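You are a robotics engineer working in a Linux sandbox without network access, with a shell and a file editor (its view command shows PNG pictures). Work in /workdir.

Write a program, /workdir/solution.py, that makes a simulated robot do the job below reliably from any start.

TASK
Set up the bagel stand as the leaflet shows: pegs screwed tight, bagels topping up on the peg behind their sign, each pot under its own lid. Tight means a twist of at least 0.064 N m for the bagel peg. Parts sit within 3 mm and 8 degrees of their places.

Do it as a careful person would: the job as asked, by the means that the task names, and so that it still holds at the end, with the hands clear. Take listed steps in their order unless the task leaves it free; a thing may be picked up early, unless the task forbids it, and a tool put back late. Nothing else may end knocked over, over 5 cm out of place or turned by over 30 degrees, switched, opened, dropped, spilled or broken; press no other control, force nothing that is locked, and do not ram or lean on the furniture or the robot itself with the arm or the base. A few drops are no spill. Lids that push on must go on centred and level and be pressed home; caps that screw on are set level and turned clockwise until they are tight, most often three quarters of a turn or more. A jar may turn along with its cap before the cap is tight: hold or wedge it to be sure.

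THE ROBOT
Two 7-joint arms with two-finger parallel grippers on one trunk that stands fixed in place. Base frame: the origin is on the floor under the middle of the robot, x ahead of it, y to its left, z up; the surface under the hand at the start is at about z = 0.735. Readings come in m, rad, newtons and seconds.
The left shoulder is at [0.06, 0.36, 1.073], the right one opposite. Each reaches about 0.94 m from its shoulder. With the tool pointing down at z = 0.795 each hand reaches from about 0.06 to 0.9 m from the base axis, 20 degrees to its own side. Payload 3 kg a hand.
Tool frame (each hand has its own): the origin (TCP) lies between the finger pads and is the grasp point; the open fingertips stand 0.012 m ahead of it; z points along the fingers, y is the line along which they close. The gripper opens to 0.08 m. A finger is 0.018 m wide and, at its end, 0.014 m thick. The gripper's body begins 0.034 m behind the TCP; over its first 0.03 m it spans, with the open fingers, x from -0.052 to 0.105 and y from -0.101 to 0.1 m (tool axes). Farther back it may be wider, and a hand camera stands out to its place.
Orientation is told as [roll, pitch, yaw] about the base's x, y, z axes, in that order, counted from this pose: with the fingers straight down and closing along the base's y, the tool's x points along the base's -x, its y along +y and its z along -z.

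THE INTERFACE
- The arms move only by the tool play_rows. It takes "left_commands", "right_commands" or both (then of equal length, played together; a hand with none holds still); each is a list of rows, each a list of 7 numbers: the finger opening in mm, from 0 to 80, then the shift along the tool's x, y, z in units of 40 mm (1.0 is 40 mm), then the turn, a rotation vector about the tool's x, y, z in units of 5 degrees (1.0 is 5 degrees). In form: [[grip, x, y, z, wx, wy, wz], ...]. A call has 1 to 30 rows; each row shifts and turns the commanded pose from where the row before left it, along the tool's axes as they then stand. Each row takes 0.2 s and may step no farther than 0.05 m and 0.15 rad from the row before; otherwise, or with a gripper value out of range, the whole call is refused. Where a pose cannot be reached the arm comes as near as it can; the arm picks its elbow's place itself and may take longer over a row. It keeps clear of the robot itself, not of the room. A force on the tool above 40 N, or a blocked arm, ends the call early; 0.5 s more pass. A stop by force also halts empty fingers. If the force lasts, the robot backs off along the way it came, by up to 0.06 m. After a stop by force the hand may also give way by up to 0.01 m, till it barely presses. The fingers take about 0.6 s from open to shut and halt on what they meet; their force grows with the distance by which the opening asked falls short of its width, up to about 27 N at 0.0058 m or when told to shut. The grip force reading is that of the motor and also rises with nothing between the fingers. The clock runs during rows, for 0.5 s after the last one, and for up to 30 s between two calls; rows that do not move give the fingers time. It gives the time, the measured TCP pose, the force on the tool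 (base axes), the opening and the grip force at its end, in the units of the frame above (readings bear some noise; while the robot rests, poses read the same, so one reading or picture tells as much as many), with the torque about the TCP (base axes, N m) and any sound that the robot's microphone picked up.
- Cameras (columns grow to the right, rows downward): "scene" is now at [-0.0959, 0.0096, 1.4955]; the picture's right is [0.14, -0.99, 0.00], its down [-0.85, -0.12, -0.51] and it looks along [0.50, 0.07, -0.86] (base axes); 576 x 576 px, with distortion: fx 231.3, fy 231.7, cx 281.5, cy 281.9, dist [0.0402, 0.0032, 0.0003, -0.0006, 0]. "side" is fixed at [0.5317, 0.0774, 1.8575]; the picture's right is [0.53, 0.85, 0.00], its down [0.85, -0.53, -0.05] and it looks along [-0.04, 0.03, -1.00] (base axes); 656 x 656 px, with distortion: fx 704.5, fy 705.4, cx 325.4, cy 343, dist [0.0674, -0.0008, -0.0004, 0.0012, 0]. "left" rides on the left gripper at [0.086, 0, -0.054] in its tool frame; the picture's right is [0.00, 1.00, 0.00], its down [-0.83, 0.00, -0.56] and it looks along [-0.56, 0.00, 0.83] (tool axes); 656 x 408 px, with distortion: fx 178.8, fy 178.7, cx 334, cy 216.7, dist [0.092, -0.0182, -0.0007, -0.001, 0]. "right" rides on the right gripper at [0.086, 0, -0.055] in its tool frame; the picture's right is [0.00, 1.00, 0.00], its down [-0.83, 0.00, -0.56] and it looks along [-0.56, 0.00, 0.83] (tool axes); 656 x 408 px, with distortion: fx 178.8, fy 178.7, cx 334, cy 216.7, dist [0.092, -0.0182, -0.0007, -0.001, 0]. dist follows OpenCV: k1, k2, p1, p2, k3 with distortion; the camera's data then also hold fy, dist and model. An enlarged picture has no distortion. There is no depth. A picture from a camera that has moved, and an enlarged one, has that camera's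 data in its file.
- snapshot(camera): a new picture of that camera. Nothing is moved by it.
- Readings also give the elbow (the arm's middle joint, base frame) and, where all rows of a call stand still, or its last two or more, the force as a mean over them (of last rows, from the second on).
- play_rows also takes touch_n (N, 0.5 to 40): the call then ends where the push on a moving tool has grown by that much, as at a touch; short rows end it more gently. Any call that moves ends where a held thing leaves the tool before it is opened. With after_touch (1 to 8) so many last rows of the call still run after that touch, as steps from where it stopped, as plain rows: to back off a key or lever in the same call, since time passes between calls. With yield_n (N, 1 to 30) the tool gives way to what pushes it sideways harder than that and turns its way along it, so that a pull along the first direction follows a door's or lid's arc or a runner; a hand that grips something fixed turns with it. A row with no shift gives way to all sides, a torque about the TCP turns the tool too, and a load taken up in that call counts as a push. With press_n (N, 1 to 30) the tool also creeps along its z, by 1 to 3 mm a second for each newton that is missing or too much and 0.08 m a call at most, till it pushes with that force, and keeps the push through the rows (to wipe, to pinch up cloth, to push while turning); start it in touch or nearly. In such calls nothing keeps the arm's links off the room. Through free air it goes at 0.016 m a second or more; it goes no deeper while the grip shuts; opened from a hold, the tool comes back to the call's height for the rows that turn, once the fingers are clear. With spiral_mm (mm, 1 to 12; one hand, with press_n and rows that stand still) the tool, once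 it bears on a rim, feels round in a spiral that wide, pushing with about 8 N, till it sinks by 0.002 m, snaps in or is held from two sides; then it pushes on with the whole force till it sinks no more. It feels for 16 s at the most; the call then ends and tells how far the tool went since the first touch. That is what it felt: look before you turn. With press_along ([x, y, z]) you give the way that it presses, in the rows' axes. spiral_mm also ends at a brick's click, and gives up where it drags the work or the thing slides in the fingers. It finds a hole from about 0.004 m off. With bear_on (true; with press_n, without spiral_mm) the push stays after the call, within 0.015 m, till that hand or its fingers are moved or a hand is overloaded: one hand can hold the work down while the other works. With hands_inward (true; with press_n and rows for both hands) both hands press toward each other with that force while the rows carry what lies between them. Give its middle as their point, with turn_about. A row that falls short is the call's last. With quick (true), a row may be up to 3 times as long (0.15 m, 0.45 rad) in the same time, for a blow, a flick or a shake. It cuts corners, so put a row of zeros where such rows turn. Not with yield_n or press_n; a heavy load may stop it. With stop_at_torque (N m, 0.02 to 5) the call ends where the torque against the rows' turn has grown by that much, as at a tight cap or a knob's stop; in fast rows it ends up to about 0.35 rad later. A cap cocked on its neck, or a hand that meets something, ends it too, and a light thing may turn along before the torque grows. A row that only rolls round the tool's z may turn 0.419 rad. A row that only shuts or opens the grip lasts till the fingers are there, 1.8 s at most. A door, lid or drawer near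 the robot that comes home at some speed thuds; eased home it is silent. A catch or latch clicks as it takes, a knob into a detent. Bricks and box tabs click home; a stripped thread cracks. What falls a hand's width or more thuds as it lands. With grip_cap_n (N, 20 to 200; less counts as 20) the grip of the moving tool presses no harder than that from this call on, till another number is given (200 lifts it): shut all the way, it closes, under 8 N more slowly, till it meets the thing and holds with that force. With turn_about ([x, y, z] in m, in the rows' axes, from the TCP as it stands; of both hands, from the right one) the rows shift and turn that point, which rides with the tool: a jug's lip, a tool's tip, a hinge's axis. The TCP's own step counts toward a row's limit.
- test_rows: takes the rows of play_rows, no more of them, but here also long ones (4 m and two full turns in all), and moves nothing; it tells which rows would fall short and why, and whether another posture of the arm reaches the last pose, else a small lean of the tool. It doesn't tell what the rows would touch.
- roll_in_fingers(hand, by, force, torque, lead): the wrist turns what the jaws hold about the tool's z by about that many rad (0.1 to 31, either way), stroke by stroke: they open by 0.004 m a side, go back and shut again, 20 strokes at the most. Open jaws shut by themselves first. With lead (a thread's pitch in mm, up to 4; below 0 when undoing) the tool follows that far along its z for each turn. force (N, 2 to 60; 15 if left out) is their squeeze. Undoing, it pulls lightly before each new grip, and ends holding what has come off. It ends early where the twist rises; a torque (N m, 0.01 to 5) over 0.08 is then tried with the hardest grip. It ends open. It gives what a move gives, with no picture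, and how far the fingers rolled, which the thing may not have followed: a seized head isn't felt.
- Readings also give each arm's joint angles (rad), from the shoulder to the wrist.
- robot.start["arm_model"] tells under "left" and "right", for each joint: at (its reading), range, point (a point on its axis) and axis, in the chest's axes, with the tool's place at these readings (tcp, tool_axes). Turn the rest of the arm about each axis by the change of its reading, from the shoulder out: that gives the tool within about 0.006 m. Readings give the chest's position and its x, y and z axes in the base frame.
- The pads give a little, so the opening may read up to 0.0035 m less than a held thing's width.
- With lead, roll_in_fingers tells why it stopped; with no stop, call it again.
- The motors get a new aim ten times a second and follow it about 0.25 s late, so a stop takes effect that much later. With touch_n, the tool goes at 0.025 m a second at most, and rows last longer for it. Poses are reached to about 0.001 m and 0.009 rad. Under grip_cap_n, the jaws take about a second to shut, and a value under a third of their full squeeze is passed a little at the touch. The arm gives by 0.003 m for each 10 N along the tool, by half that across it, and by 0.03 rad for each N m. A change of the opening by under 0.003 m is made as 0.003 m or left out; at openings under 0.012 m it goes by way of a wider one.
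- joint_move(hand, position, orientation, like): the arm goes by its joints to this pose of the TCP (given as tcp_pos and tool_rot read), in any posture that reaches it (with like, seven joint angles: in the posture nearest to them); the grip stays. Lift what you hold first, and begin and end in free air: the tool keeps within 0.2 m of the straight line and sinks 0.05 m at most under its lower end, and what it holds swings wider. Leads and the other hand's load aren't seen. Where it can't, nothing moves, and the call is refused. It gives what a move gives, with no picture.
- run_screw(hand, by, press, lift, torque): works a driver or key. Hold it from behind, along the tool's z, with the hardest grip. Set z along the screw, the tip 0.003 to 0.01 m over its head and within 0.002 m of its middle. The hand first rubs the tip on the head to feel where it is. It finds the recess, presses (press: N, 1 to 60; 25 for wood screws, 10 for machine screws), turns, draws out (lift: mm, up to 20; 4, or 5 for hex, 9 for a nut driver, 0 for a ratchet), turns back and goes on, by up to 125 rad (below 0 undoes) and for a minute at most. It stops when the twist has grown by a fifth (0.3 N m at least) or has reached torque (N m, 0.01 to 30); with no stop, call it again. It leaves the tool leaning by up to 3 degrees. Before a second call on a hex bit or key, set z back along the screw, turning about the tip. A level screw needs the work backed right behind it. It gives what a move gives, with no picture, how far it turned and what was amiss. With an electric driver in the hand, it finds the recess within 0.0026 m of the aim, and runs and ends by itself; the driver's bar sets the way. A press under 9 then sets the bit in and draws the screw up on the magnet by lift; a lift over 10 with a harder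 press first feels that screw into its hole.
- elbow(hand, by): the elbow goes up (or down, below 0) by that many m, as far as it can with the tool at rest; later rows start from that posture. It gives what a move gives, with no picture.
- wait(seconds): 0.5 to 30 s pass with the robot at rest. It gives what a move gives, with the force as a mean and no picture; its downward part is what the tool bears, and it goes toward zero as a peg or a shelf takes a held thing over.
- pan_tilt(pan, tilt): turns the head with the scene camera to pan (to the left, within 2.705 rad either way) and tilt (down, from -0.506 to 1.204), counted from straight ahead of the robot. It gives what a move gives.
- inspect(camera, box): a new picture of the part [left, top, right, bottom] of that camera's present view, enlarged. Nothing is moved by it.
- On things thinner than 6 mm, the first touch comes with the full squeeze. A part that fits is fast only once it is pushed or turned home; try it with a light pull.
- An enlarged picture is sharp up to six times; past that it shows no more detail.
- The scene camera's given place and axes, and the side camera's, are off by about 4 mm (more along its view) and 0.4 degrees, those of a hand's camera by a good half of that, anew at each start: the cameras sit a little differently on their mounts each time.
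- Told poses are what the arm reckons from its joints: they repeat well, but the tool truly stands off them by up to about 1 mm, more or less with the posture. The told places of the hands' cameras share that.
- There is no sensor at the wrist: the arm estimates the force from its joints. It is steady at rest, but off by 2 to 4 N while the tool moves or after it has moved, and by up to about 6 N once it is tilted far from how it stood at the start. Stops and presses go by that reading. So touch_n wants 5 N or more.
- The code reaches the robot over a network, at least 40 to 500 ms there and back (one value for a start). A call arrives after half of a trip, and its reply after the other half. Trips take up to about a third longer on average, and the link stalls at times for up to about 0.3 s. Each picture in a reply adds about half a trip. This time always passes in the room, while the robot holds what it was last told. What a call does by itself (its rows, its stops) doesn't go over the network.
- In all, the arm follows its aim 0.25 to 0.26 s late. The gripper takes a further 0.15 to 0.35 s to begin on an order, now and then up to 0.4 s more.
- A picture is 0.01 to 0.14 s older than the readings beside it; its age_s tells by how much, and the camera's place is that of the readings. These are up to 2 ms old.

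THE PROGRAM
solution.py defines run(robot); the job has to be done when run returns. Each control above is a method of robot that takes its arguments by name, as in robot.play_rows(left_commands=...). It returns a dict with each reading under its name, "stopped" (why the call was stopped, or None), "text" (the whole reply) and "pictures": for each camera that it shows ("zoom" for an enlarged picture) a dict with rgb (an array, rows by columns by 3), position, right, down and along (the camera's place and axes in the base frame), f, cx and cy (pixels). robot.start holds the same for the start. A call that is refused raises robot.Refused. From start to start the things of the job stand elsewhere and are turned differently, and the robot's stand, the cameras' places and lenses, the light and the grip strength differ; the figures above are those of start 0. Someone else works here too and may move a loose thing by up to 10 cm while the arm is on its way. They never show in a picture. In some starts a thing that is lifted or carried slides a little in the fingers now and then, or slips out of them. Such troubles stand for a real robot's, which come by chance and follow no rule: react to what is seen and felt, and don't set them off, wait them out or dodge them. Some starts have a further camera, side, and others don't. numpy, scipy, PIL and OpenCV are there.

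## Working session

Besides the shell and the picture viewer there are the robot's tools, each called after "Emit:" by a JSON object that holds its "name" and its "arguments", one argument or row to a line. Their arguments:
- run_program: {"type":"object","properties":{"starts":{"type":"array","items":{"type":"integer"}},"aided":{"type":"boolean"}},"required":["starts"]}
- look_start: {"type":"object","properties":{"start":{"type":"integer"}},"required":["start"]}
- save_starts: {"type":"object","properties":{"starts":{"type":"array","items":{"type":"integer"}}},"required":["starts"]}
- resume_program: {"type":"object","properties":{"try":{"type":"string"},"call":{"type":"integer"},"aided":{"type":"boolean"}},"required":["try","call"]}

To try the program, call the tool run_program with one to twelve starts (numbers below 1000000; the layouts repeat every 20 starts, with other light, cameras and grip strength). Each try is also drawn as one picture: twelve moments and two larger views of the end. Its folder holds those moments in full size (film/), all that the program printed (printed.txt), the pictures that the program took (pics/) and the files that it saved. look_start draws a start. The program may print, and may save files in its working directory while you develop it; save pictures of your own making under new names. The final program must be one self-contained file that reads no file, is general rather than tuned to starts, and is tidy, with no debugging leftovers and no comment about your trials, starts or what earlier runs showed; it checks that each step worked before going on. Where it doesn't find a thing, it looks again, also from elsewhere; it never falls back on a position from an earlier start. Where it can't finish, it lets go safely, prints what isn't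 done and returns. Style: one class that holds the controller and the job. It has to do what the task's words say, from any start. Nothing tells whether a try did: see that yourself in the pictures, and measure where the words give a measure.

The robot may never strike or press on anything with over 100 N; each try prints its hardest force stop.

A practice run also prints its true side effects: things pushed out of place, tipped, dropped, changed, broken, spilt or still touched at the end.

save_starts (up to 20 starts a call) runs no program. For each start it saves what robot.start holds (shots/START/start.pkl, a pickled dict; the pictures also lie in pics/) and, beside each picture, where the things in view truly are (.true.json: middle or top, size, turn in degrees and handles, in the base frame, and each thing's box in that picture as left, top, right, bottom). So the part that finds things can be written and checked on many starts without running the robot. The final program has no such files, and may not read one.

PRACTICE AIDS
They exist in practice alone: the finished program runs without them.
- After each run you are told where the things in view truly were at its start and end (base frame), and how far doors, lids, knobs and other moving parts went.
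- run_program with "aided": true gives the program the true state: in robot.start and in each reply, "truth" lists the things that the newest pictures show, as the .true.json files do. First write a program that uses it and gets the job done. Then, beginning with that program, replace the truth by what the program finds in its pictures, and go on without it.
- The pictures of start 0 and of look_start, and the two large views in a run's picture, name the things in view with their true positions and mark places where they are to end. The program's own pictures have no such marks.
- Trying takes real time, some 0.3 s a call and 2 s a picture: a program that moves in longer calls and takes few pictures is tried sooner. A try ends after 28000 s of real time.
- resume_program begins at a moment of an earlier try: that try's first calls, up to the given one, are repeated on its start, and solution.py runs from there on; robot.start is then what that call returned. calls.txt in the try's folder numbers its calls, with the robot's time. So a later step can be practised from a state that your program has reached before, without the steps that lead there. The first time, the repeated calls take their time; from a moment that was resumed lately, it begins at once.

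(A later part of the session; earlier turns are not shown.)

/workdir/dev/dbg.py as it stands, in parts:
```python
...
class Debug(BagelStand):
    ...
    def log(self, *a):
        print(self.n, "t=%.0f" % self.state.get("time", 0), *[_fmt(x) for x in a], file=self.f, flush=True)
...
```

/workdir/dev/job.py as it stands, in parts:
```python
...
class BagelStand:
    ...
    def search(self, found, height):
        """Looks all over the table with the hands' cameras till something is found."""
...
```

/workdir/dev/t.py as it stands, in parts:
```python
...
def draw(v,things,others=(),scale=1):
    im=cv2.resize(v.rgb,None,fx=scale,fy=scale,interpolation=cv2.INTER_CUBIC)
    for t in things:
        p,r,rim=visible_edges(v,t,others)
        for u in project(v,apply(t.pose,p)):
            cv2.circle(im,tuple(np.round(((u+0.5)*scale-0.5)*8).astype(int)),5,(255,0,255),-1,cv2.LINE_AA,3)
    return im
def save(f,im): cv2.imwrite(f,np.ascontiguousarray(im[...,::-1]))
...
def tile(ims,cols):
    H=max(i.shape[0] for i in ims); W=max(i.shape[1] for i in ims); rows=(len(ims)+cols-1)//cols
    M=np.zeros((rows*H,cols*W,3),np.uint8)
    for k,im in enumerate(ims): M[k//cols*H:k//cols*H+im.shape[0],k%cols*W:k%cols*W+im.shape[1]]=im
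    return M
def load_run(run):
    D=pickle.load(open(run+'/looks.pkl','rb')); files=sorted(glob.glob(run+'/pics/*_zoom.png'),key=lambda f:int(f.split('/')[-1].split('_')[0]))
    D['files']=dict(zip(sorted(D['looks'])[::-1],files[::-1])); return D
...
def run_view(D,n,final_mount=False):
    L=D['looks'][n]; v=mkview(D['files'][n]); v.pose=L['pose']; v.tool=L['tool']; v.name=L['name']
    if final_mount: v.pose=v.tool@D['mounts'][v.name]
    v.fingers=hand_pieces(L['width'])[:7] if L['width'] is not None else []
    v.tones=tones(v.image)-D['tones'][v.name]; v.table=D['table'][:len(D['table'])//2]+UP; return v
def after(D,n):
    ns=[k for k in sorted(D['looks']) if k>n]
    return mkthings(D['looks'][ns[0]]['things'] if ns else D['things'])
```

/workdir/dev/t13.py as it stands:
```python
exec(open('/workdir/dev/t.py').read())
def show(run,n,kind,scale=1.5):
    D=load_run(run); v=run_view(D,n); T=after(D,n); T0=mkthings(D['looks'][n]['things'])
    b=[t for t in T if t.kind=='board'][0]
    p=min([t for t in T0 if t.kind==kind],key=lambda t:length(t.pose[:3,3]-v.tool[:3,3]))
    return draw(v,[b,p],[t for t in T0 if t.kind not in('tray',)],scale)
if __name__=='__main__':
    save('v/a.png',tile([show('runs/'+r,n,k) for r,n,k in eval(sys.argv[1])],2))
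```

```bash
cd /workdir && awk '$1>=425 && $1<=506' runs/022_start116/log.txt | cut -c1-170 | head -60; echo; grep -A22 "STEP 13" runs/022_start117/log.txt | cut -c1-170
```

```text
425 t=820 load 0.484 0.352 0.79 [-0.8007 0.5544 -0.1819] [-0 0 -0]
427 t=826 load 0.274 0.228 0.486 [-0.7693 0.3912 -0.2443] [-0 0 -0]
427 t=826 board 0.818 [0.0758 0.3638 -0.227] 0.0219
429 t=828 load 0.419 0.303 0.65 [-0.9397 0.2926 -0.2959] [-0 0 -0]
429 t=828 board 0.814 [-0.3399 -0.1578 -0.1321] 0.0621
430 t=829 entry [0 0 0] [-0.1 -0.2 45] [0 -0 0.0095]
431 t=832 seated False [0.2974 0.7331 -0.2372] [1.3 -0.1 2]
434 t=834 board 0.951 [0.2732 -0.1599 -0.1582] -0.0798
434 t=834 placed poppy bagel 0.509 0.962 0.236 [-2 -0.1 0.4] [0.0441 0.108 0.0048]
434 t=834 STEP 11 onion bagel
436 t=834 plan left -0.0952 via None pick [0.6551 0.6528 0.7571] -26.2 -9.44e-12 put [0.6932 0.1359 0.828] -18
438 t=838 locate bagel dough 0.866 0.638 [0.6551 0.6526 0.7421]
442 t=840 locate bagel dough 0.797 0.517 [0.6543 0.6529 0.7423]
445 t=845 cradle 60 61.5 0.1 59.6 58.8 2
446 t=846 grip 58.8 2.4 [-0.55 -0.3666 -0.7835]
448 t=847 load 0.574 0.49 0.615 [0.364 -0.5917 -0.0943] [0 -0 -0]
453 t=857 REPORT onion bagel: it slipped out of the fingers
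459 t=863 board 1 [0.5507 0.0211 -0.169] 0.0299
459 t=863 placed onion bagel 0.347 -0.317 0.0761 [-4.3 3.5 -6.9] [0.949 0.367 0.0251]
459 t=863 REPORT onion bagel: it does not sit in its place
459 t=863 STEP 11 onion bagel
461 t=863 plan left -0.00718 via None pick [0.6952 0.141 0.8209] -33.2 -0.802 put [0.6938 0.1359 0.828] -33
463 t=866 locate pot blue 0.455 0.578 [0.5684 -0.101 0.735]
463 t=866 locate lid blue 0.595 0.667 [0.48 -0.0187 0.735]
463 t=866 REPORT onion bagel: it is not where it was
464 t=867 STEP 11 onion bagel
469 t=878 locate lid green 0.773 0.903 [0.482 -0.1416 0.7351]
477 t=887 locate bagel dough 0.176 0.44 [0.7469 0.3164 0.735]
483 t=900 locate bagel dough 0.105 0.429 [0.7484 0.3153 0.735]
485 t=903 locate bagel dough 0.903 0.483 [0.7462 0.3155 0.735]
505 t=929 REPORT onion bagel: it is nowhere to be seen
506 t=931 STEP 11 onion bagel

521 t=1023 STEP 13 poppy sign
523 t=1023 plan right -3.29 via None pick [0.6692 -0.1672 0.7731] 72.6 12 put [0.559 0.2696 0.7912] 1.07
525 t=1028 locate pot green 0.53 0.692 [0.5192 0.0688 0.7351]
525 t=1028 locate lid blue 0.764 0.582 [0.4896 -0.0401 0.7349]
525 t=1028 locate lid green 0.267 0.462 [0.4037 -0.0416 0.7351]
525 t=1028 locate sign onion 0.715 0.748 [0.5832 -0.0591 0.7349]
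525 t=1028 locate lid green 0.267 0.462 [0.4036 -0.0416 0.7351]
525 t=1028 locate sign poppy 0.668 0.776 [0.6683 -0.1651 0.7348]
529 t=1031 locate sign poppy 0.657 0.941 [0.6681 -0.1643 0.7342]
531 t=1035 grip 49.3 25.1 [-0.0008 0.6233 -1.001]
533 t=1036 load 1 0.804 0.82 [-0.4129 -0.3677 -0.8345] [0.4918 -0.7831 0.2666]
535 t=1042 load 0.987 0.771 0.838 [-0.5934 -0.3481 -0.7095] [0.6852 -0.7667 0.2278]
535 t=1042 board 0.87 [-0.0408 0.4396 -0.0158] 0.0453
537 t=1044 load 0.987 0.727 0.484 [0.1 -0.5 3.1] [0.5 -1.6 0.3]
537 t=1044 board 0.84 [0.378 0.1485 -0.1027] -0.0784
540 t=1047 entry [0 0 0] [-0.6 0.1 9.3] [0.1118 -0.3169 -0.1263]
541 t=1049 play_rows STOPPED stopped in row 7 (right hand): the force on the tool changed by as much as was asked; the  
541 t=1049 seated True [-0.3 -0.5 2.9] [0.8 0.4 2]
543 t=1050 load 0.873 0.812 0.635 [0.1 -0.6 3.6] [1.1 -5.2 0.8]
543 t=1050 board 0.851 [-0.1677 0.1126 -0.0084] 0.0156
544 t=1052 entry [0 0 0] [-0.4 -0.1 10.3] [0.0188 -0.3323 0.1284]
545 t=1054 play_rows STOPPED stopped in row 9 (right hand): the force on the tool changed by as much as was asked; the  
545 t=1054 seated True [0.3 -0.1 2.4] [0.9 0.7 0.2]
```

```bash
cd /workdir && awk '$1>=318 && $1<=384' runs/022_start118/log.txt | grep -v locate | cut -c1-170 | head -50; for s in 115 116 117 118 119 101 103 107; do grep " board " runs/022_start$s/log.txt | grep -v -E "locate|REPORT" | awk '{printf "%.0f ", $4*100}'; echo; done
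```

```text
325 t=693 cradle 60 61.4 0 59.5 58.6 0.1
329 t=698 cradle 59.1 60.5 0 58.6 57.9 1.6
330 t=699 grip 57.9 1.5 [0.3385 -0.2847 0.4159]
332 t=700 load 0.709 0.573 0.888 [0.0485 0.4647 -0.2825] [-0 -0 0]
334 t=704 load 0.661 0.561 0.67 [-0.0023 0.578 -0.4232] [-0 -0 0]
334 t=704 board 0.517 [0.3666 -0.4315 -0.0048] 0.0117
334 t=704 REPORT sesame bagel: the board is not where it was
336 t=708 load 0.727 0.627 0.893 [0.2796 0.4957 -0.5409] [-0 -0 -0]
353 t=736 calibrated left 0.894
361 t=754 calibrated right 0.911
361 t=754 STEP 9 sesame bagel
365 t=763 plan left -1.07 via None pick [0.5585 0.4352 0.757] -8.57 -3.29e-12 put [0.512 0.1778 0.828] -2.88
374 t=775 cradle 60 61.1 0.2 59.2 58.2 0.5
378 t=779 play_rows STOPPED stopped in row 1 (left hand): the held thing left the tool; the commanded pose is now the  
378 t=779 cradle 58.7 59.2 0.1 57.3 57 2.5
379 t=781 grip 57 2.5 [0.1923 0.4206 -0.0821]
381 t=782 load 0.538 0.458 0.824 [-0.0692 0.4144 -0.2179] [-0 -0 -0]
383 t=786 load 0.667 0.586 0.69 [-0.0536 0.7533 -0.4123] [-0 -0 -0]
383 t=786 board 0.5 [0.415 -0.7378 -0.0464] -0.199
383 t=786 REPORT sesame bagel: the board is not where it was
100 100 94 88 87 100 94 94 100 100 100 95 99 99 99 100 100 100 100 99 100 85 87 97 100 100 98 94 96 97 96 100 99 100 100 99 99 98 84 87 82 87 91 92 95 91 96 93 97 92 84 91 96 92 85 86 76 93 95 98 
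94 94 99 92 94 98 100 100 96 90 92 94 97 100 100 96 97 100 100 100 97 86 87 96 96 96 97 62 62 85 82 81 95 100 99 100 99 83 86 86 84 99 99 94 91 87 83 97 96 90 87 90 74 96 95 97 
86 86 100 86 87 99 95 95 96 87 91 93 67 72 97 87 89 95 88 88 92 80 88 96 94 95 95 49 53 57 55 88 71 67 98 94 90 99 99 100 86 87 84 85 83 88 86 82 81 80 91 91 86 74 80 86 74 80 68 76 64 78 86 
96 95 97 95 92 94 95 96 98 97 97 100 65 65 99 92 89 88 99 90 91 99 88 90 98 87 88 98 52 50 46 48 46 
100 99 100 85 88 96 71 73 94 100 100 100 100 99 100 100 100 100 92 100 100 100 79 81 97 100 100 100 100 100 96 100 100 96 96 100 99 87 84 81 84 78 84 89 100 100 100 99 82 83 80 78 88 89 81 78 82 81 87 88 85 
97 95 98 95 94 95 100 99 98 89 91 94 68 68 93 91 91 95 74 86 98 86 92 98 97 97 98 63 64 84 96 96 96 100 100 98 98 99 85 87 80 85 88 90 89 88 87 88 87 88 90 98 98 98 98 96 97 96 83 86 93 98 95 100 92 97 100 
76 78 100 84 87 97 74 74 95 97 97 100 74 73 94 91 91 100 94 92 100 87 91 99 91 91 99 51 57 62 92 76 75 96 97 99 99 98 98 78 86 91 85 88 84 97 91 100 83 81 68 94 100 95 76 72 79 99 98 93 
87 88 100 89 90 96 93 96 97 98 95 96 100 63 66 100 87 88 100 97 96 98 88 90 98 94 93 97 66 69 83 76 76 98 95 92 98 99 99 84 85 84 84 99 100 94 98 98 69 92 90 86 93 92 75 86 90 92 
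```

```bash
cd /workdir && awk '$1>=545 && $1<=556' runs/022_start117/log.txt | cut -c1-170; python dev/t13.py "[('022_start118',334,'bagel'),('022_start117',535,'sign'),('022_start117',537,'sign'),('022_start117',543,'sign')]"
```

```text
545 t=1054 play_rows STOPPED stopped in row 9 (right hand): the force on the tool changed by as much as was asked; the  
545 t=1054 seated True [0.3 -0.1 2.4] [0.9 0.7 0.2]
548 t=1057 board 0.832 [0.0281 -0.1584 -0.1037] 0.0576
548 t=1057 placed poppy sign 0.672 0.0381 1 [-1.8 0.1 -0.6] [-0.2216 -0.9073 -0.5501]
548 t=1057 STEP 14 onion sign
552 t=1068 plan left -8.91 via None pick [0.5851 -0.0592 0.7731] 78.4 -12 put [0.6587 0.2802 0.7912] -27.9
555 t=1076 locate pot blue 0.678 0.856 [0.5126 -0.1284 0.7352]
555 t=1076 locate sign onion 0.867 1 [0.5835 -0.0599 0.7348]
numpy/_core/fromnumeric.py:3860: RuntimeWarning: Mean of empty slice.
  return _methods._mean(a, axis=axis, dtype=dtype,
numpy/_core/_methods.py:136: RuntimeWarning: invalid value encountered in divide
  ret = um.true_divide(
```

View /workdir/v/a.png

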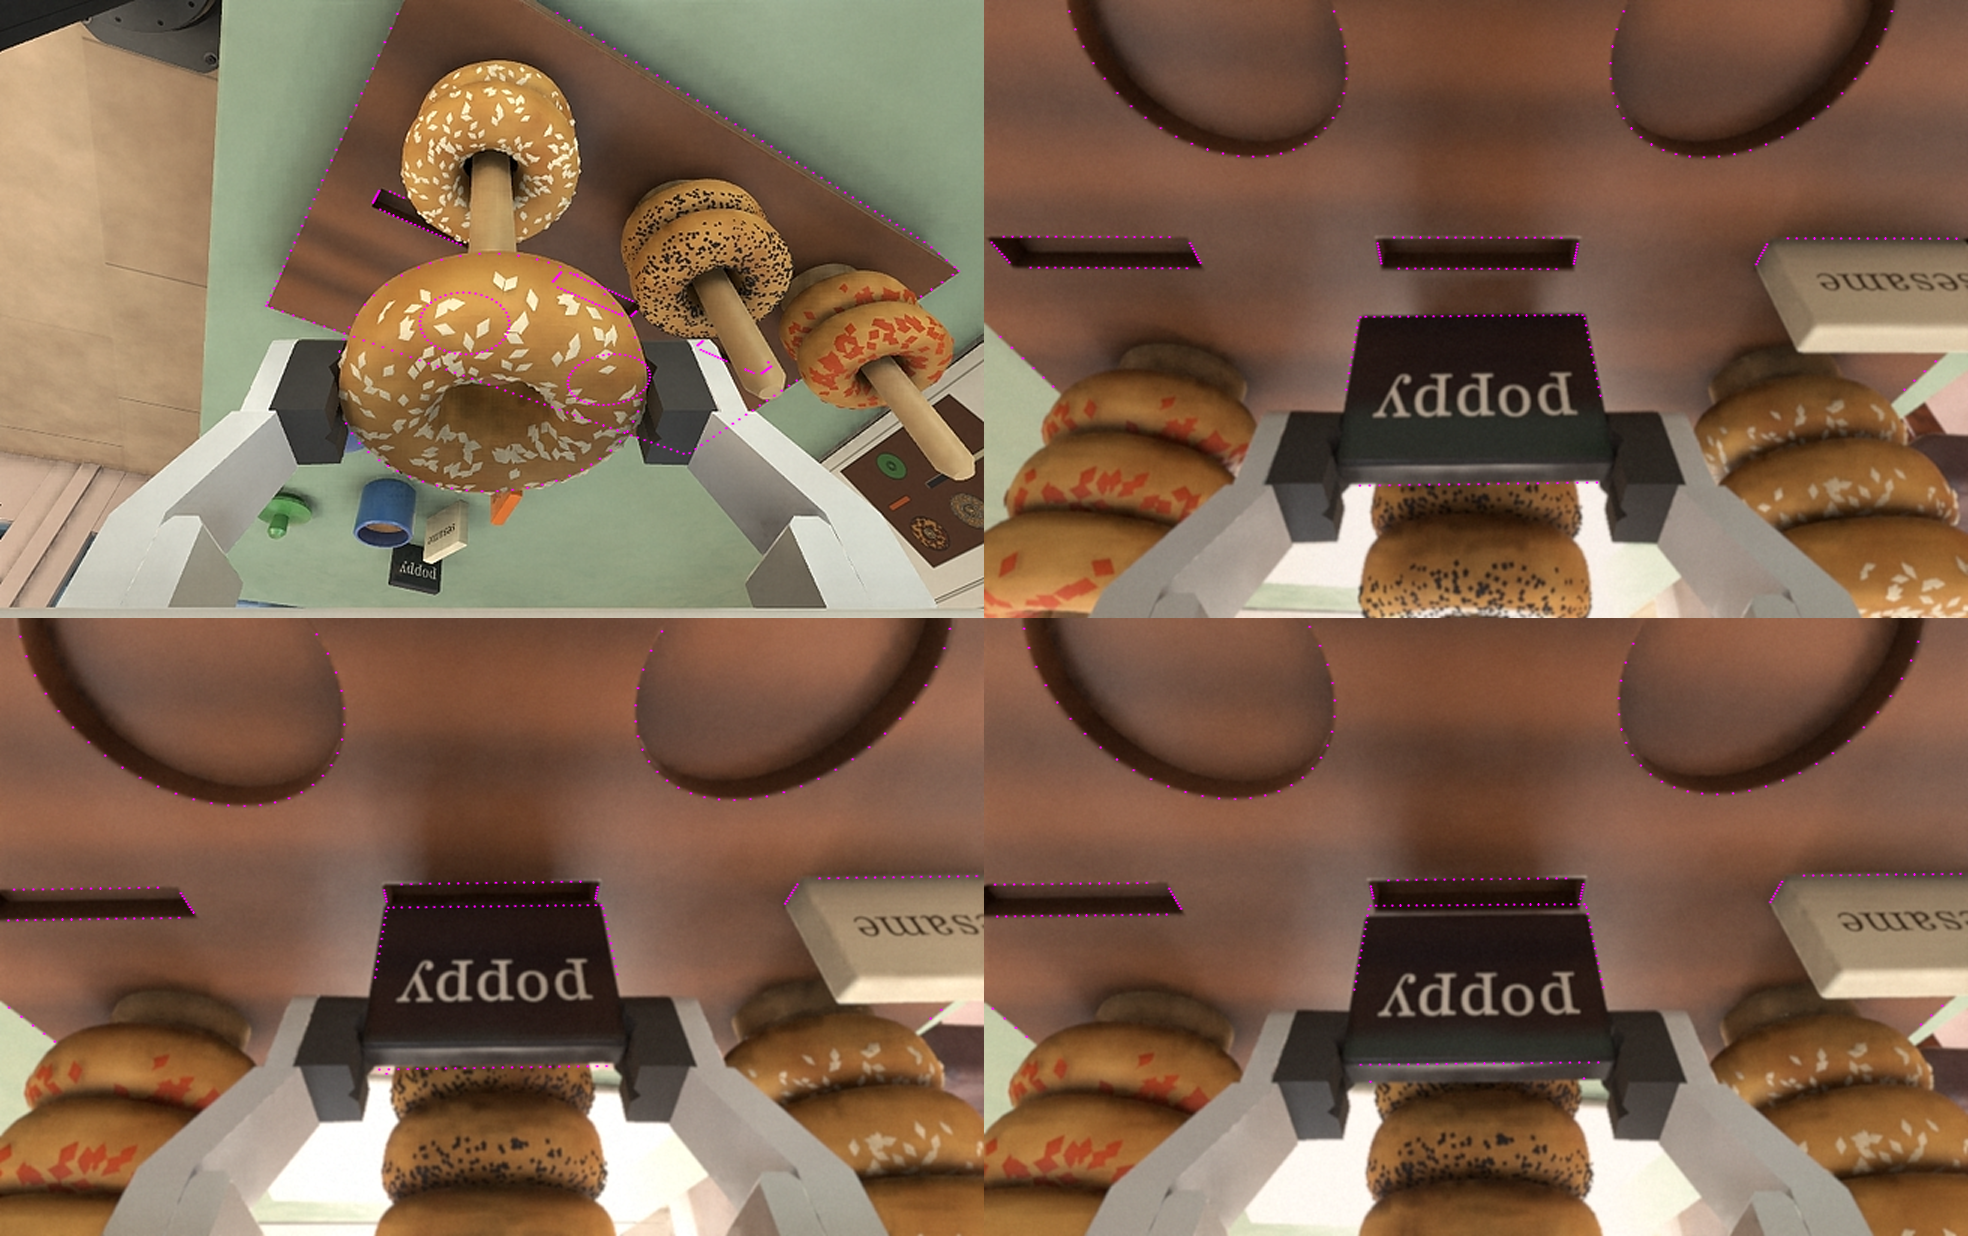

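```bash
cd /workdir && awk '($1>=118 && $1<=200)||($1>=335 && $1<=345)||($1>=366 && $1<=374)||($1>=425 && $1<=448)' runs/022_start107/log.txt | grep -v -E "locate (pot|lid|sign|peg)" | cut -c1-125; cat runs/022_start107/calls.txt | sed -n 126,133p | cut -c1-200
```

```text
120 t=481 locate bagel dough 0.942 0.577 [0.5578 0.4389 0.7421]
123 t=487 cradle 60 61 0 59.1 58.2 0.8
124 t=488 grip 58.2 1.3 [0.2767 -0.3768 -0.2748]
126 t=489 load 0.659 0.536 0.871 [-0.4458 -0.5204 -0.5095] [0 -0 0]
131 t=499 REPORT sesame bagel: it slipped out of the fingers
137 t=505 board 0.981 [-1.171 -0.2632 0.0092] -0.116
137 t=505 placed sesame bagel 0.02 -0.363 0.586 [-0.0201 -0.0106 0.0118] [-0.0015 0.0013 -0]
137 t=505 REPORT sesame bagel: it does not sit in its place
137 t=505 STEP 3 sesame bagel
139 t=505 plan left -7.63 via None pick [0.4174 0.0893 0.7899] -2.07 -32 put [0.4174 0.0893 0.7899] -2.07
141 t=508 REPORT sesame bagel: it is not where it was
142 t=510 STEP 3 sesame bagel
144 t=510 plan left -9.49 via None pick [0.3721 0.5981 0.7589] 62.2 -32 put [0.4174 0.0893 0.7899] -2.07
146 t=516 locate bagel dough 0.933 0.796 [0.3725 0.5067 0.7421]
146 t=516 locate bagel dough 0.884 0.672 [0.4603 0.5171 0.7421]
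146 t=516 locate bagel dough 0.887 0.827 [0.3628 0.5951 0.7421]
146 t=516 locate bagel dough 0.886 0.808 [0.3628 0.5951 0.7421]
150 t=520 locate bagel dough 0.939 0.635 [0.3629 0.5952 0.7422]
153 t=525 cradle 60 60.9 0.1 59 58.7 3.1
154 t=526 grip 58.7 2.6 [0.6271 -0.3771 -0.1753]
155 t=527 play_rows STOPPED stopped in row 1 (left hand): the held thing left the tool; the commanded pose is now the  
155 t=527 REPORT sesame bagel: the left hand was stopped: stopped in row 1 (left hand): the held thing left the tool; the com
157 t=528 load 0.717 0.596 0.854 [-0.2 -1.2 -0] [0 -0 0]
161 t=534 STEP 3 sesame bagel
163 t=534 plan left -7.86 via None pick [0.3669 0.5989 0.7591] 50.4 -32 put [0.4218 0.0913 0.7899] 45.9
165 t=537 locate bagel dough 0.747 0.636 [0.4497 0.6049 0.7421]
165 t=537 locate bagel dough 0.875 0.769 [0.3627 0.5955 0.7421]
167 t=537 plan left -9.06 via None pick [0.3594 0.5988 0.759] 127 -32 put [0.4218 0.0913 0.7899] 45.9
169 t=542 locate bagel dough 0.873 0.788 [0.3622 0.5959 0.7421]
173 t=546 locate bagel dough 0.936 0.596 [0.3622 0.5961 0.7422]
176 t=551 cradle 60 60.9 0.1 59 58.7 3
177 t=552 grip 58.7 3 [0.642 -0.3574 -0.1965]
179 t=553 load 0.696 0.617 0.835 [0.3445 -0.3744 0.1984] [0 -0 0]
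180 t=556 play_rows STOPPED stopped in row 5 (left hand): the held thing left the tool; the commanded pose is now the  
180 t=556 REPORT sesame bagel: the left hand was stopped: stopped in row 5 (left hand): the held thing left the tool; the com
182 t=558 load 0.364 0.378 0.812 [0.8329 0.3629 0.6688] [0 0 0]
183 t=561 play_rows STOPPED stopped in row 2 (left hand): the force on the tool changed by as much as was asked; the c 
190 t=572 locate leaflet leaflet 0.43 0.709 [0.8078 0.2914 0.8628]
190 t=572 locate board board 0.646 0.993 [0.5135 0.1711 0.7349]
190 t=572 locate tray tray 0.717 0.874 [0.4696 0.5199 0.7349]
193 t=572 locate bagel dough 0.925 0.8 [0.5549 0.5275 0.742]
193 t=572 locate bagel dough 0.914 0.783 [0.3899 0.4202 0.742]
193 t=572 locate bagel dough 0.902 0.8 [0.4772 0.4304 0.742]
193 t=572 locate bagel dough 0.892 0.8 [0.5447 0.6146 0.742]
193 t=572 locate bagel dough 0.898 0.8 [0.3798 0.5071 0.742]
193 t=572 locate bagel dough 0.828 0.8 [0.5617 0.4287 0.742]
193 t=572 locate bagel dough 0.899 0.8 [0.4572 0.6044 0.742]
193 t=572 locate bagel dough 0.831 0.826 [0.4668 0.5171 0.742]
193 t=572 locate bagel dough 0.811 0.783 [0.37 0.594 0.742]
199 t=589 calibrated left 0.908
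337 t=789 cradle 58 58.7 0.1 56.8 56.6 3.3
338 t=790 grip 56.6 3.4 [-0.0179 -0.383 0.6948]
343 t=796 REPORT poppy bagel: it slipped out of the fingers
367 t=824 cradle 58.2 59.6 0 57.7 57.1 2.1
368 t=825 grip 57.1 1.9 [-0.522 0.2758 0.1652]
373 t=830 REPORT poppy bagel: it slipped out of the fingers
428 t=900 cradle 58.3 59.6 0 57.7 57 1.3
432 t=906 cradle 57.5 59.6 0 57.7 56.8 0.8
435 t=910 play_rows STOPPED stopped in row 1 (left hand): the held thing left the tool; the commanded pose is now the  
436 t=912 play_rows STOPPED stopped in row 1 (left hand): the held thing left the tool; the commanded pose is now the  
436 t=912 cradle 57.2 58 0.5 56.1 50.3 1
439 t=916 cradle 56.6 57.4 1.1 57.7 57.4 1.1
442 t=920 cradle 57.1 56.4 1.4 58.2 56.4 1.4
444 t=922 grip 64.3 0.1 [-0.7602 -0.1303 0.3841]
447 t=926 REPORT onion bagel: the fingers missed it
126 489.2 s inspect
127 494.9 s play_rows
128 495.2 s inspect
129 496.7 s wait
130 498.0 s wait
131 499.3 s wait
132 500.6 s wait
133 501.9 s wait
```

```bash
cd /workdir && cat > dev/s1.py <<'E'
import sys,re,glob
for f in sorted(glob.glob('runs/%s*/log.txt'%sys.argv[1])):
    out=[];cur=None
    for l in open(f):
        w=l.split()
        if len(w)<3: continue
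        if w[2]=='STEP': cur=w[4][:3]+w[5][:3]; ent=[]
        if w[2]=='plan': tilt=round(float(re.search(r'\] (\S+) (\S+) put',l).group(2)))
        if w[2]=='entry': ent.append(re.search(r'\[(.*?)\]',l).group(1))
        if w[2]=='seated': ent[-1]=(ent[-1].replace(' ',',')+':' if ent[-1]!='0 0 0' else '')+'%.1f'%float(re.search(r'\[(.*?)\]',l).group(1).split()[2])
        if w[2]=='placed' and 'bag' not in cur: out.append('%s t%d %s m%.2f/%.2f'%(cur,tilt,' '.join(ent),float(w[6]),float(w[7])))
    print(f[5:17],' | '.join(out))
E
python dev/s1.py 022
```

```text
022_start101 beepeg t0 3.7 m0.95/1.00 | beepeg t0 3.8 m0.92/1.00 | beepeg t0 3.9 m0.93/1.00 | sessig t12 0.4 m0.02/1.00 | popsig t12 -0.1 m0.47/1.00 | onisig t-12 5.7 -1.2 m0.68/0.78 | blupot t-12 2.3 m0.52/1.00 | grepot t0 1.3 m0.32/1.00 | blulid t0 0.4 m0.90/0.14 | grelid t0 -0.3 m0.75/0.13
022_start103 beepeg t0 3.1 m0.91/1.00 | beepeg t0 2.9 m0.88/1.00 | beepeg t0 2.6 m0.82/0.99 | sessig t12 0.2 m0.48/1.00 | popsig t32 7.1 7.1 0,0.9,0:-0.8 m0.39/0.89 | onisig t12 0.0 m0.14/1.00 | blupot t0 0.5 m0.42/1.00 | grepot t0 0.5 m0.41/1.00 | blulid t0 0.3 m0.98/0.14 | grelid t0 0.0 m0.92/0.15
022_start107 beepeg t0 6.6 m0.87/1.00 | beepeg t0 3.6 m0.86/1.00 | beepeg t0 3.9 m0.89/1.00 | sessig t12 -0.1 m0.65/1.00 | popsig t12 -0.1 m0.37/1.00 | onisig t12 -0.3 m0.28/1.00 | blupot t0 0.5 m0.32/0.99 | grepot t0 0.5 m0.32/0.99 | blulid t0 -0.2 m0.85/0.11 | grelid t0 0.1 m0.75/0.12
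022_start115 beepeg t0 3.4 m0.86/1.00 | beepeg t0 3.2 m0.96/1.00 | beepeg t0 2.7 m0.94/1.00 | sessig t12 0.4 m0.74/1.00 | popsig t22 -0.0 m0.44/0.96 | onisig t12 5.7 5.0 0,0.9,0:7.0 0,-0.9,0:0.2 m-0.04/1.00 | blupot t0 0.6 m0.53/1.00 | grepot t0 2.2 m0.44/1.00 | blulid t0 0.5 m0.98/0.16 | grelid t0 -0.2 m0.87/0.18
022_start116 beepeg t0 3.7 m0.93/1.00 | beepeg t0 3.3 m0.93/1.00 | beepeg t0 3.2 m0.89/1.00 | sessig t12 3.0 0.2 m-0.12/1.00 | popsig t12 -0.3 m0.47/1.00 | onisig t12 0.5 m-0.30/0.99 | blupot t0 0.9 m0.47/1.00 | grepot t0 0.6 m0.35/1.00 | blulid t0 0.5 m0.98/0.16 | grelid t0 0.1 m0.89/0.17
022_start117 beepeg t0 6.2 m0.91/1.00 | beepeg t0 3.5 m0.92/1.00 | beepeg t0 3.4 m0.92/1.00 | sessig t12 0.3 m0.63/1.00 | popsig t12 2.9 2.4 m0.04/1.00 | onisig t-12 5.7 5.7 0,0.9,0:5.6 0,-0.9,0:-1.5 m0.70/0.70 | blupot t0 0.8 m0.61/1.00 | grepot t0 0.4 m0.49/1.00 | blulid t0 -0.1 m0.97/0.13 | grelid t0 -0.1 m0.84/0.12
022_start118 beepeg t0 3.3 m0.85/1.00 | beepeg t0 3.3 m0.92/1.00 | beepeg t0 3.0 m0.95/1.00
022_start119 beepeg t0 2.4 m0.91/1.00 | beepeg t0 2.9 m0.96/1.00 | beepeg t0 3.1 m0.92/0.99 | sessig t12 -0.0 m0.75/1.00 | popsig t12 -0.6 m0.35/1.00 | onisig t12 6.8 6.9 0,0.9,0:6.6 0,-0.9,0:-0.1 m-0.20/1.00 | blupot t0 0.5 m0.56/1.00 | grepot t0 0.6 m0.58/1.00 | blulid t0 0.3 m0.97/0.16 | grelid t0 -0.2 m0.86/0.16
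```

```bash
cd /workdir && cat > dev/s2.py <<'E'
import sys,re,glob
import numpy as np
for f in sorted(glob.glob('runs/%s*/log.txt'%sys.argv[1])):
    out=[];cur=''
    for l in open(f):
        w=l.split()
        if len(w)<3: continue
        if w[2]=='STEP':
            if out and sys.argv[2] in cur: print(f[14:17],cur,' '.join(out))
            cur=w[4][:3]+w[5][:3]; out=[]
        V=[np.array(x.split(),float) for x in re.findall(r'\[(.*?)\]',l)] if w[2] in('load','entry','seated') else []
        if w[2]=='plan': out=['%s t%d'%(w[3][0],round(float(re.search(r'\] (\S+) (\S+) put',l).group(2))))]
        if w[2]=='load' and V: out.append('(%.1f %.1f %.1f p%.0f)'%(*V[0],V[1][1]))
        if w[2]=='entry' and V[0].any(): out.append('<%g,%g>'%(V[0][0],V[0][1]))
        if w[2]=='seated': out.append('S%.1f'%V[0][2])
E
python dev/s2.py 022 sig | cut -c1-210;  python dev/t13.py "[('022_start119',$(grep -A30 'STEP 14' runs/022_start119/log.txt | grep -E ' load ' | sed -n 3p | cut -d' ' -f1),'sign'),('022_start119',$(grep -A30 'STEP 14' runs/022_start119/log.txt | grep -E ' load ' | sed -n 2p | cut -d' ' -f1),'sign'),('022_start107',340,'bagel'),('022_start107',370,'bagel')]" 2>/dev/null
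```

```text
101 sessig l t12 (-0.4 0.2 -0.0 p-1) (-0.3 0.2 -0.4 p1) (-0.3 0.2 -0.5 p1) S0.4
101 popsig r t12 (-0.1 -0.5 0.6 p-1) (-0.8 -0.9 -1.7 p-2) (-0.8 -0.8 -1.3 p-4) S9.4 (-0.7 -1.2 -0.5 p-2) S9.0 (-4.1 -0.6 0.8 p2) <0,0.9> S7.3 (-4.1 -0.4 0.9 p1) <0,-0.9> S6.7 (-4.2 -0.2 0.9 p2) <0.9,0> S4.4 (-4
101 popsig r t12 (-0.2 0.4 -0.3 p0) (-0.3 0.3 -0.0 p-0) (-0.5 0.4 0.0 p1) S-0.1
101 onisig l t-12 (-0.2 0.2 -0.2 p-0) (-0.8 0.4 0.3 p-0) S5.7 S-1.2
103 sessig r t12 (-0.0 0.5 -0.2 p-1) (-0.1 0.5 -0.3 p-0) (-0.2 0.7 -0.3 p1) S0.2
103 popsig r t32 (-0.4 0.9 -0.7 p1) (-0.5 1.1 -0.6 p1) (-0.5 1.2 -0.5 p0) S7.1 (-0.5 1.2 -0.5 p0) S7.1 (-0.5 1.2 -0.4 p0) <0,0.9> S-0.8
103 onisig l t12 (-0.1 -0.6 -0.0 p-0) (-0.3 -0.7 0.1 p-0) (-0.5 -0.7 0.1 p1) S0.0
107 sessig l t12 (-0.2 -0.1 -0.4 p-1) (0.1 -0.2 1.5 p-0) (-0.0 -0.3 1.5 p1) S-0.1
107 popsig l t12 (-0.2 0.4 -0.3 p-1) (-0.5 0.4 -0.4 p-0) (-0.7 0.3 -0.3 p1) S-0.1
107 onisig l t12 (0.2 0.1 0.5 p0) (-0.0 -0.0 0.5 p0) (-0.2 -0.1 0.4 p2) S-0.3
115 sessig l t12 (-0.2 0.5 -0.7 p-1) (-0.5 0.6 -0.6 p-1) (-0.8 0.7 -0.5 p0) S0.4
115 popsig l t22 (-0.3 0.2 -0.7 p-0) (-0.3 0.3 -0.7 p0) (-0.3 0.3 -0.8 p0) S-0.0
115 onisig l t12 (-0.2 0.5 -0.4 p-1) (0.7 0.6 4.2 p0) (0.6 0.5 4.1 p1) S5.7 (0.5 0.4 4.2 p1) S5.0 (0.5 0.4 4.2 p1) <0,0.9> S7.0 (0.4 0.4 4.1 p2) <0,-0.9> S0.2
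116 sessig l t12 (-0.1 0.2 -0.3 p-1) (0.5 0.3 1.9 p1) (0.5 0.3 1.8 p2) S3.0 (0.4 0.4 1.9 p3) S0.2
116 popsig l t12 (-0.2 0.3 -0.7 p-0) (-0.3 0.3 -0.8 p0) (-0.6 0.2 -0.7 p2) S-0.3
116 onisig l t12 (-0.2 -0.1 -0.8 p0) (-0.4 -0.1 -0.5 p-0) (-0.4 -0.4 -1.0 p2) S0.5
117 sessig r t12 (-0.5 -0.0 -1.1 p0) (-0.5 -0.2 -1.4 p1) (-0.6 -0.2 -1.5 p2) S0.3
117 popsig r t12 (-0.4 -0.4 -0.8 p-1) (-0.6 -0.3 -0.7 p-1) (0.1 -0.5 3.1 p-2) S2.9 (0.1 -0.6 3.6 p-5) S2.4
117 onisig l t-12 (-0.5 0.1 0.2 p-0) (-1.2 0.1 0.6 p0) S5.7 S5.7 <0,0.9> S5.6 <0,-0.9> S-1.5
119 sessig l t12 (0.0 -0.2 -0.3 p-1) (-0.1 -0.4 -0.6 p1) (-0.3 -0.5 -0.8 p2) S-0.0
119 popsig l t12 (-0.2 -0.1 -0.1 p-1) (-0.4 -0.1 -0.1 p-0) (-0.7 -0.2 -0.1 p1) S-0.6
119 onisig l t12 (-0.1 -0.8 0.1 p-0) (-0.1 -1.0 -0.4 p1) (-0.2 -1.1 -0.4 p2) S6.8 (-0.3 -1.1 -0.4 p2) S6.9 (-0.4 -1.1 -0.3 p2) <0,0.9> S6.6 (-0.5 -1.2 -0.4 p2) <0,-0.9> S-0.1
```

View /workdir/v/a.png

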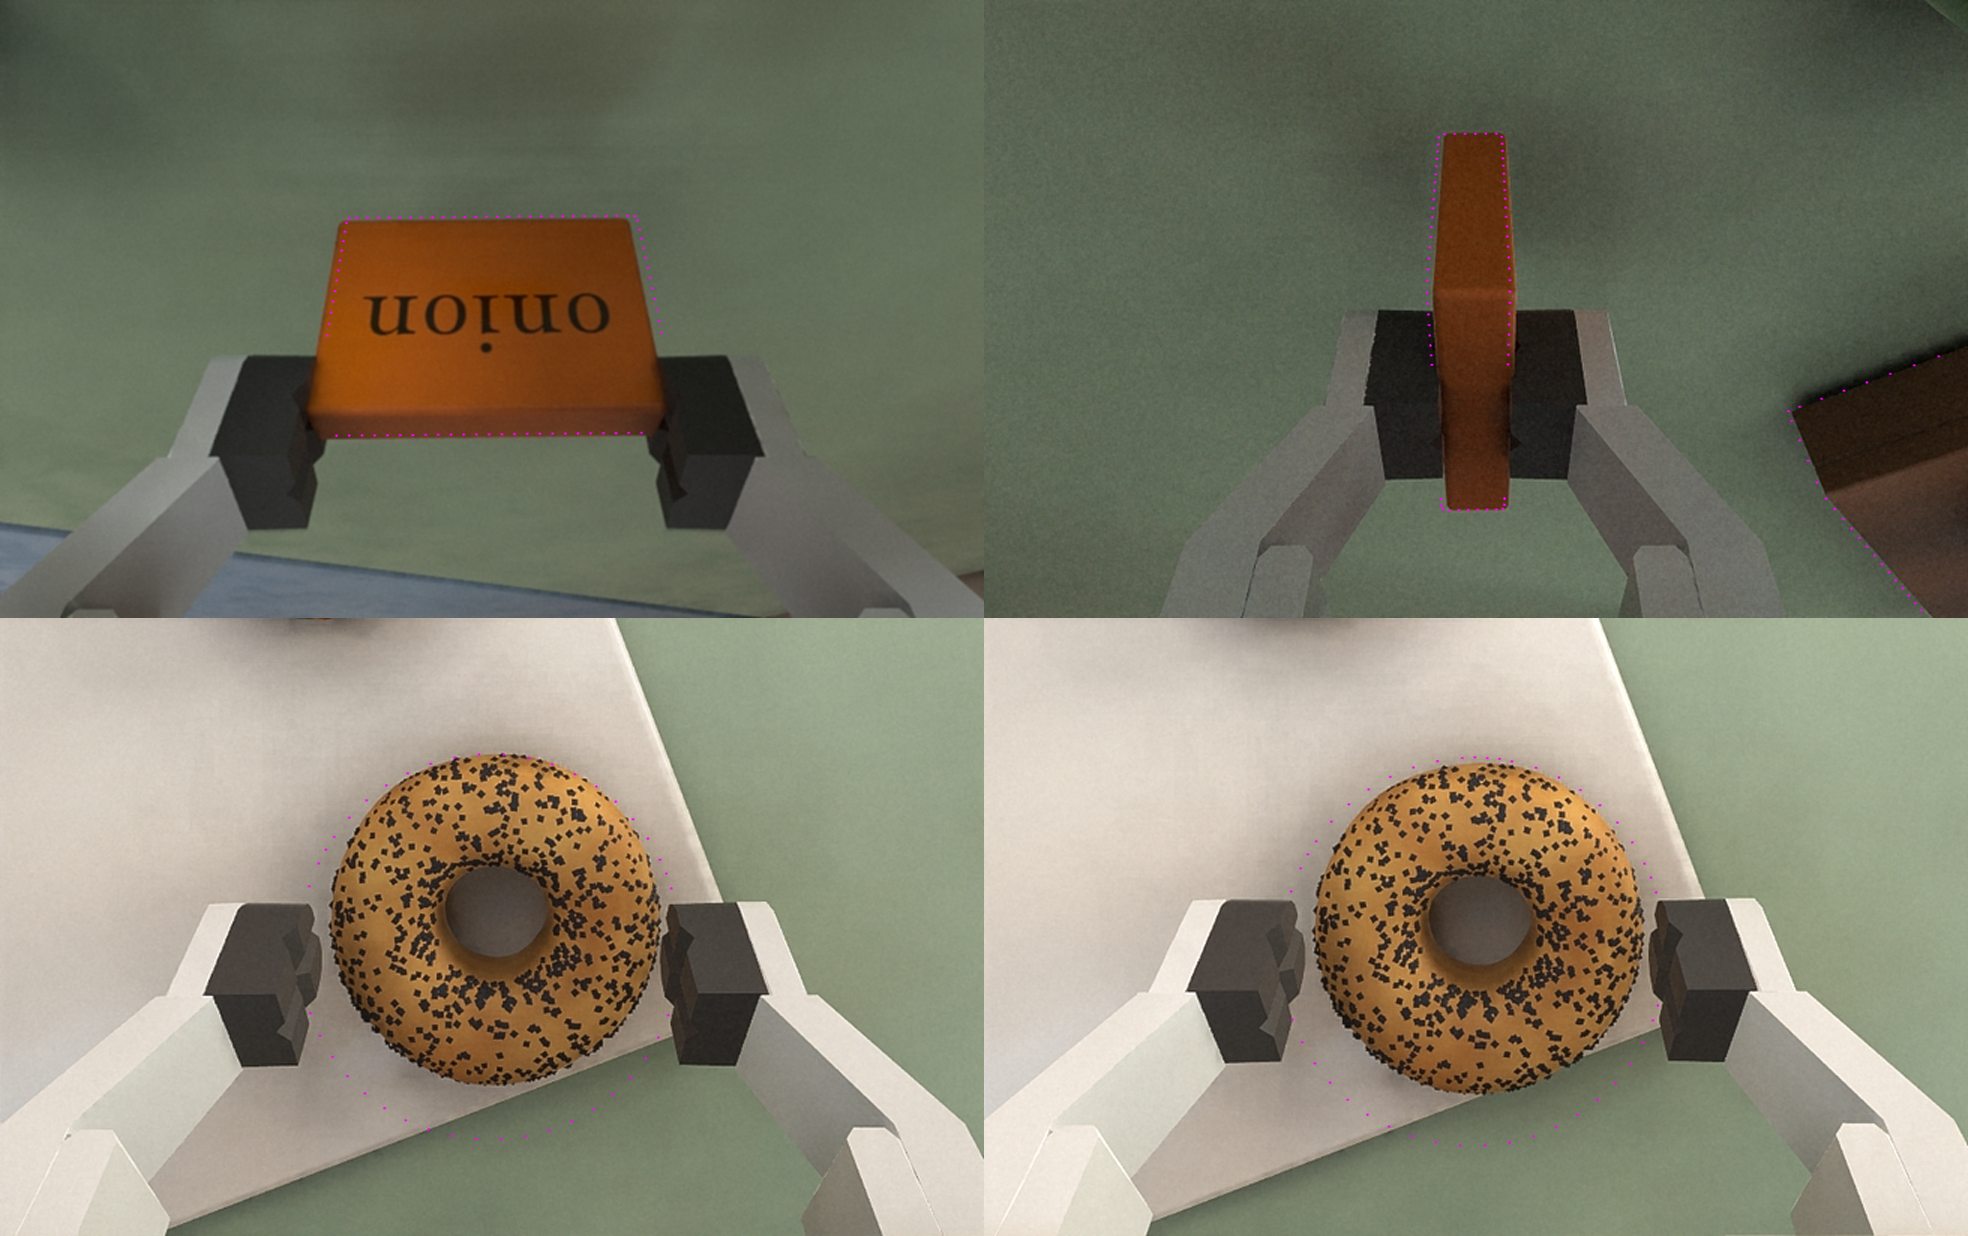

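```bash
cd /workdir && cat > dev/t18.py <<'E'
exec(open('/workdir/dev/t.py').read())
ims=[]
for r,n in eval(sys.argv[1]):
    D=load_run('runs/'+r); n=min(k for k in D['looks'] if k>=n); v=run_view(D,n); T=after(D,n)
    ims.append(draw(v,[t for t in T if t.kind not in('leaflet','tray')] if len(sys.argv)<3 else [],[t for t in T if t.kind!='tray'],1))
save('v/a.png',tile(ims,2 if len(ims)<5 else 3))
E
python dev/t18.py "[('022_start116',459),('022_start116',477),('022_start116',483),('022_start116',485),('022_start117',548),('022_start116',155)]" 2>/dev/null; for s in 115 116 117 119 101 103 107; do grep " placed " runs/022_start$s/log.txt | awk '{printf "%s:%.0f ", substr($5,1,2), $6*100}'; echo; done
```

```text
pe:98 pe:94 pe:99 ba:66 ba:75 ba:82 ba:60 ba:64 ba:67 ba:57 ba:57 ba:52 si:100 si:96 si:99 po:79 po:80 li:87 li:79 
pe:94 pe:99 pe:99 ba:60 ba:76 ba:80 ba:68 ba:75 ba:75 ba:49 ba:51 ba:35 si:100 si:96 si:85 po:77 po:80 li:84 li:86 
pe:98 pe:99 pe:99 ba:69 ba:75 ba:80 ba:52 ba:70 ba:76 ba:47 ba:53 ba:45 si:99 si:67 si:98 po:81 po:80 li:89 li:90 
pe:98 pe:96 pe:99 ba:53 ba:67 ba:80 ba:58 ba:75 ba:85 ba:66 ba:68 ba:49 si:100 si:93 si:100 po:80 po:80 li:81 li:83 
pe:98 pe:98 pe:99 ba:49 ba:76 ba:80 ba:56 ba:80 ba:77 ba:38 ba:47 ba:52 si:100 si:100 si:95 po:88 po:87 li:86 li:84 
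pe:83 pe:98 pe:99 ba:73 ba:72 ba:78 ba:71 ba:58 ba:88 ba:40 ba:51 ba:58 si:99 si:98 si:100 po:80 po:80 li:92 li:79 
pe:98 pe:99 pe:98 ba:2 ba:71 ba:72 ba:64 ba:60 ba:77 ba:77 ba:60 ba:53 ba:49 si:100 si:98 si:97 po:77 po:80 li:90 li:88 
```

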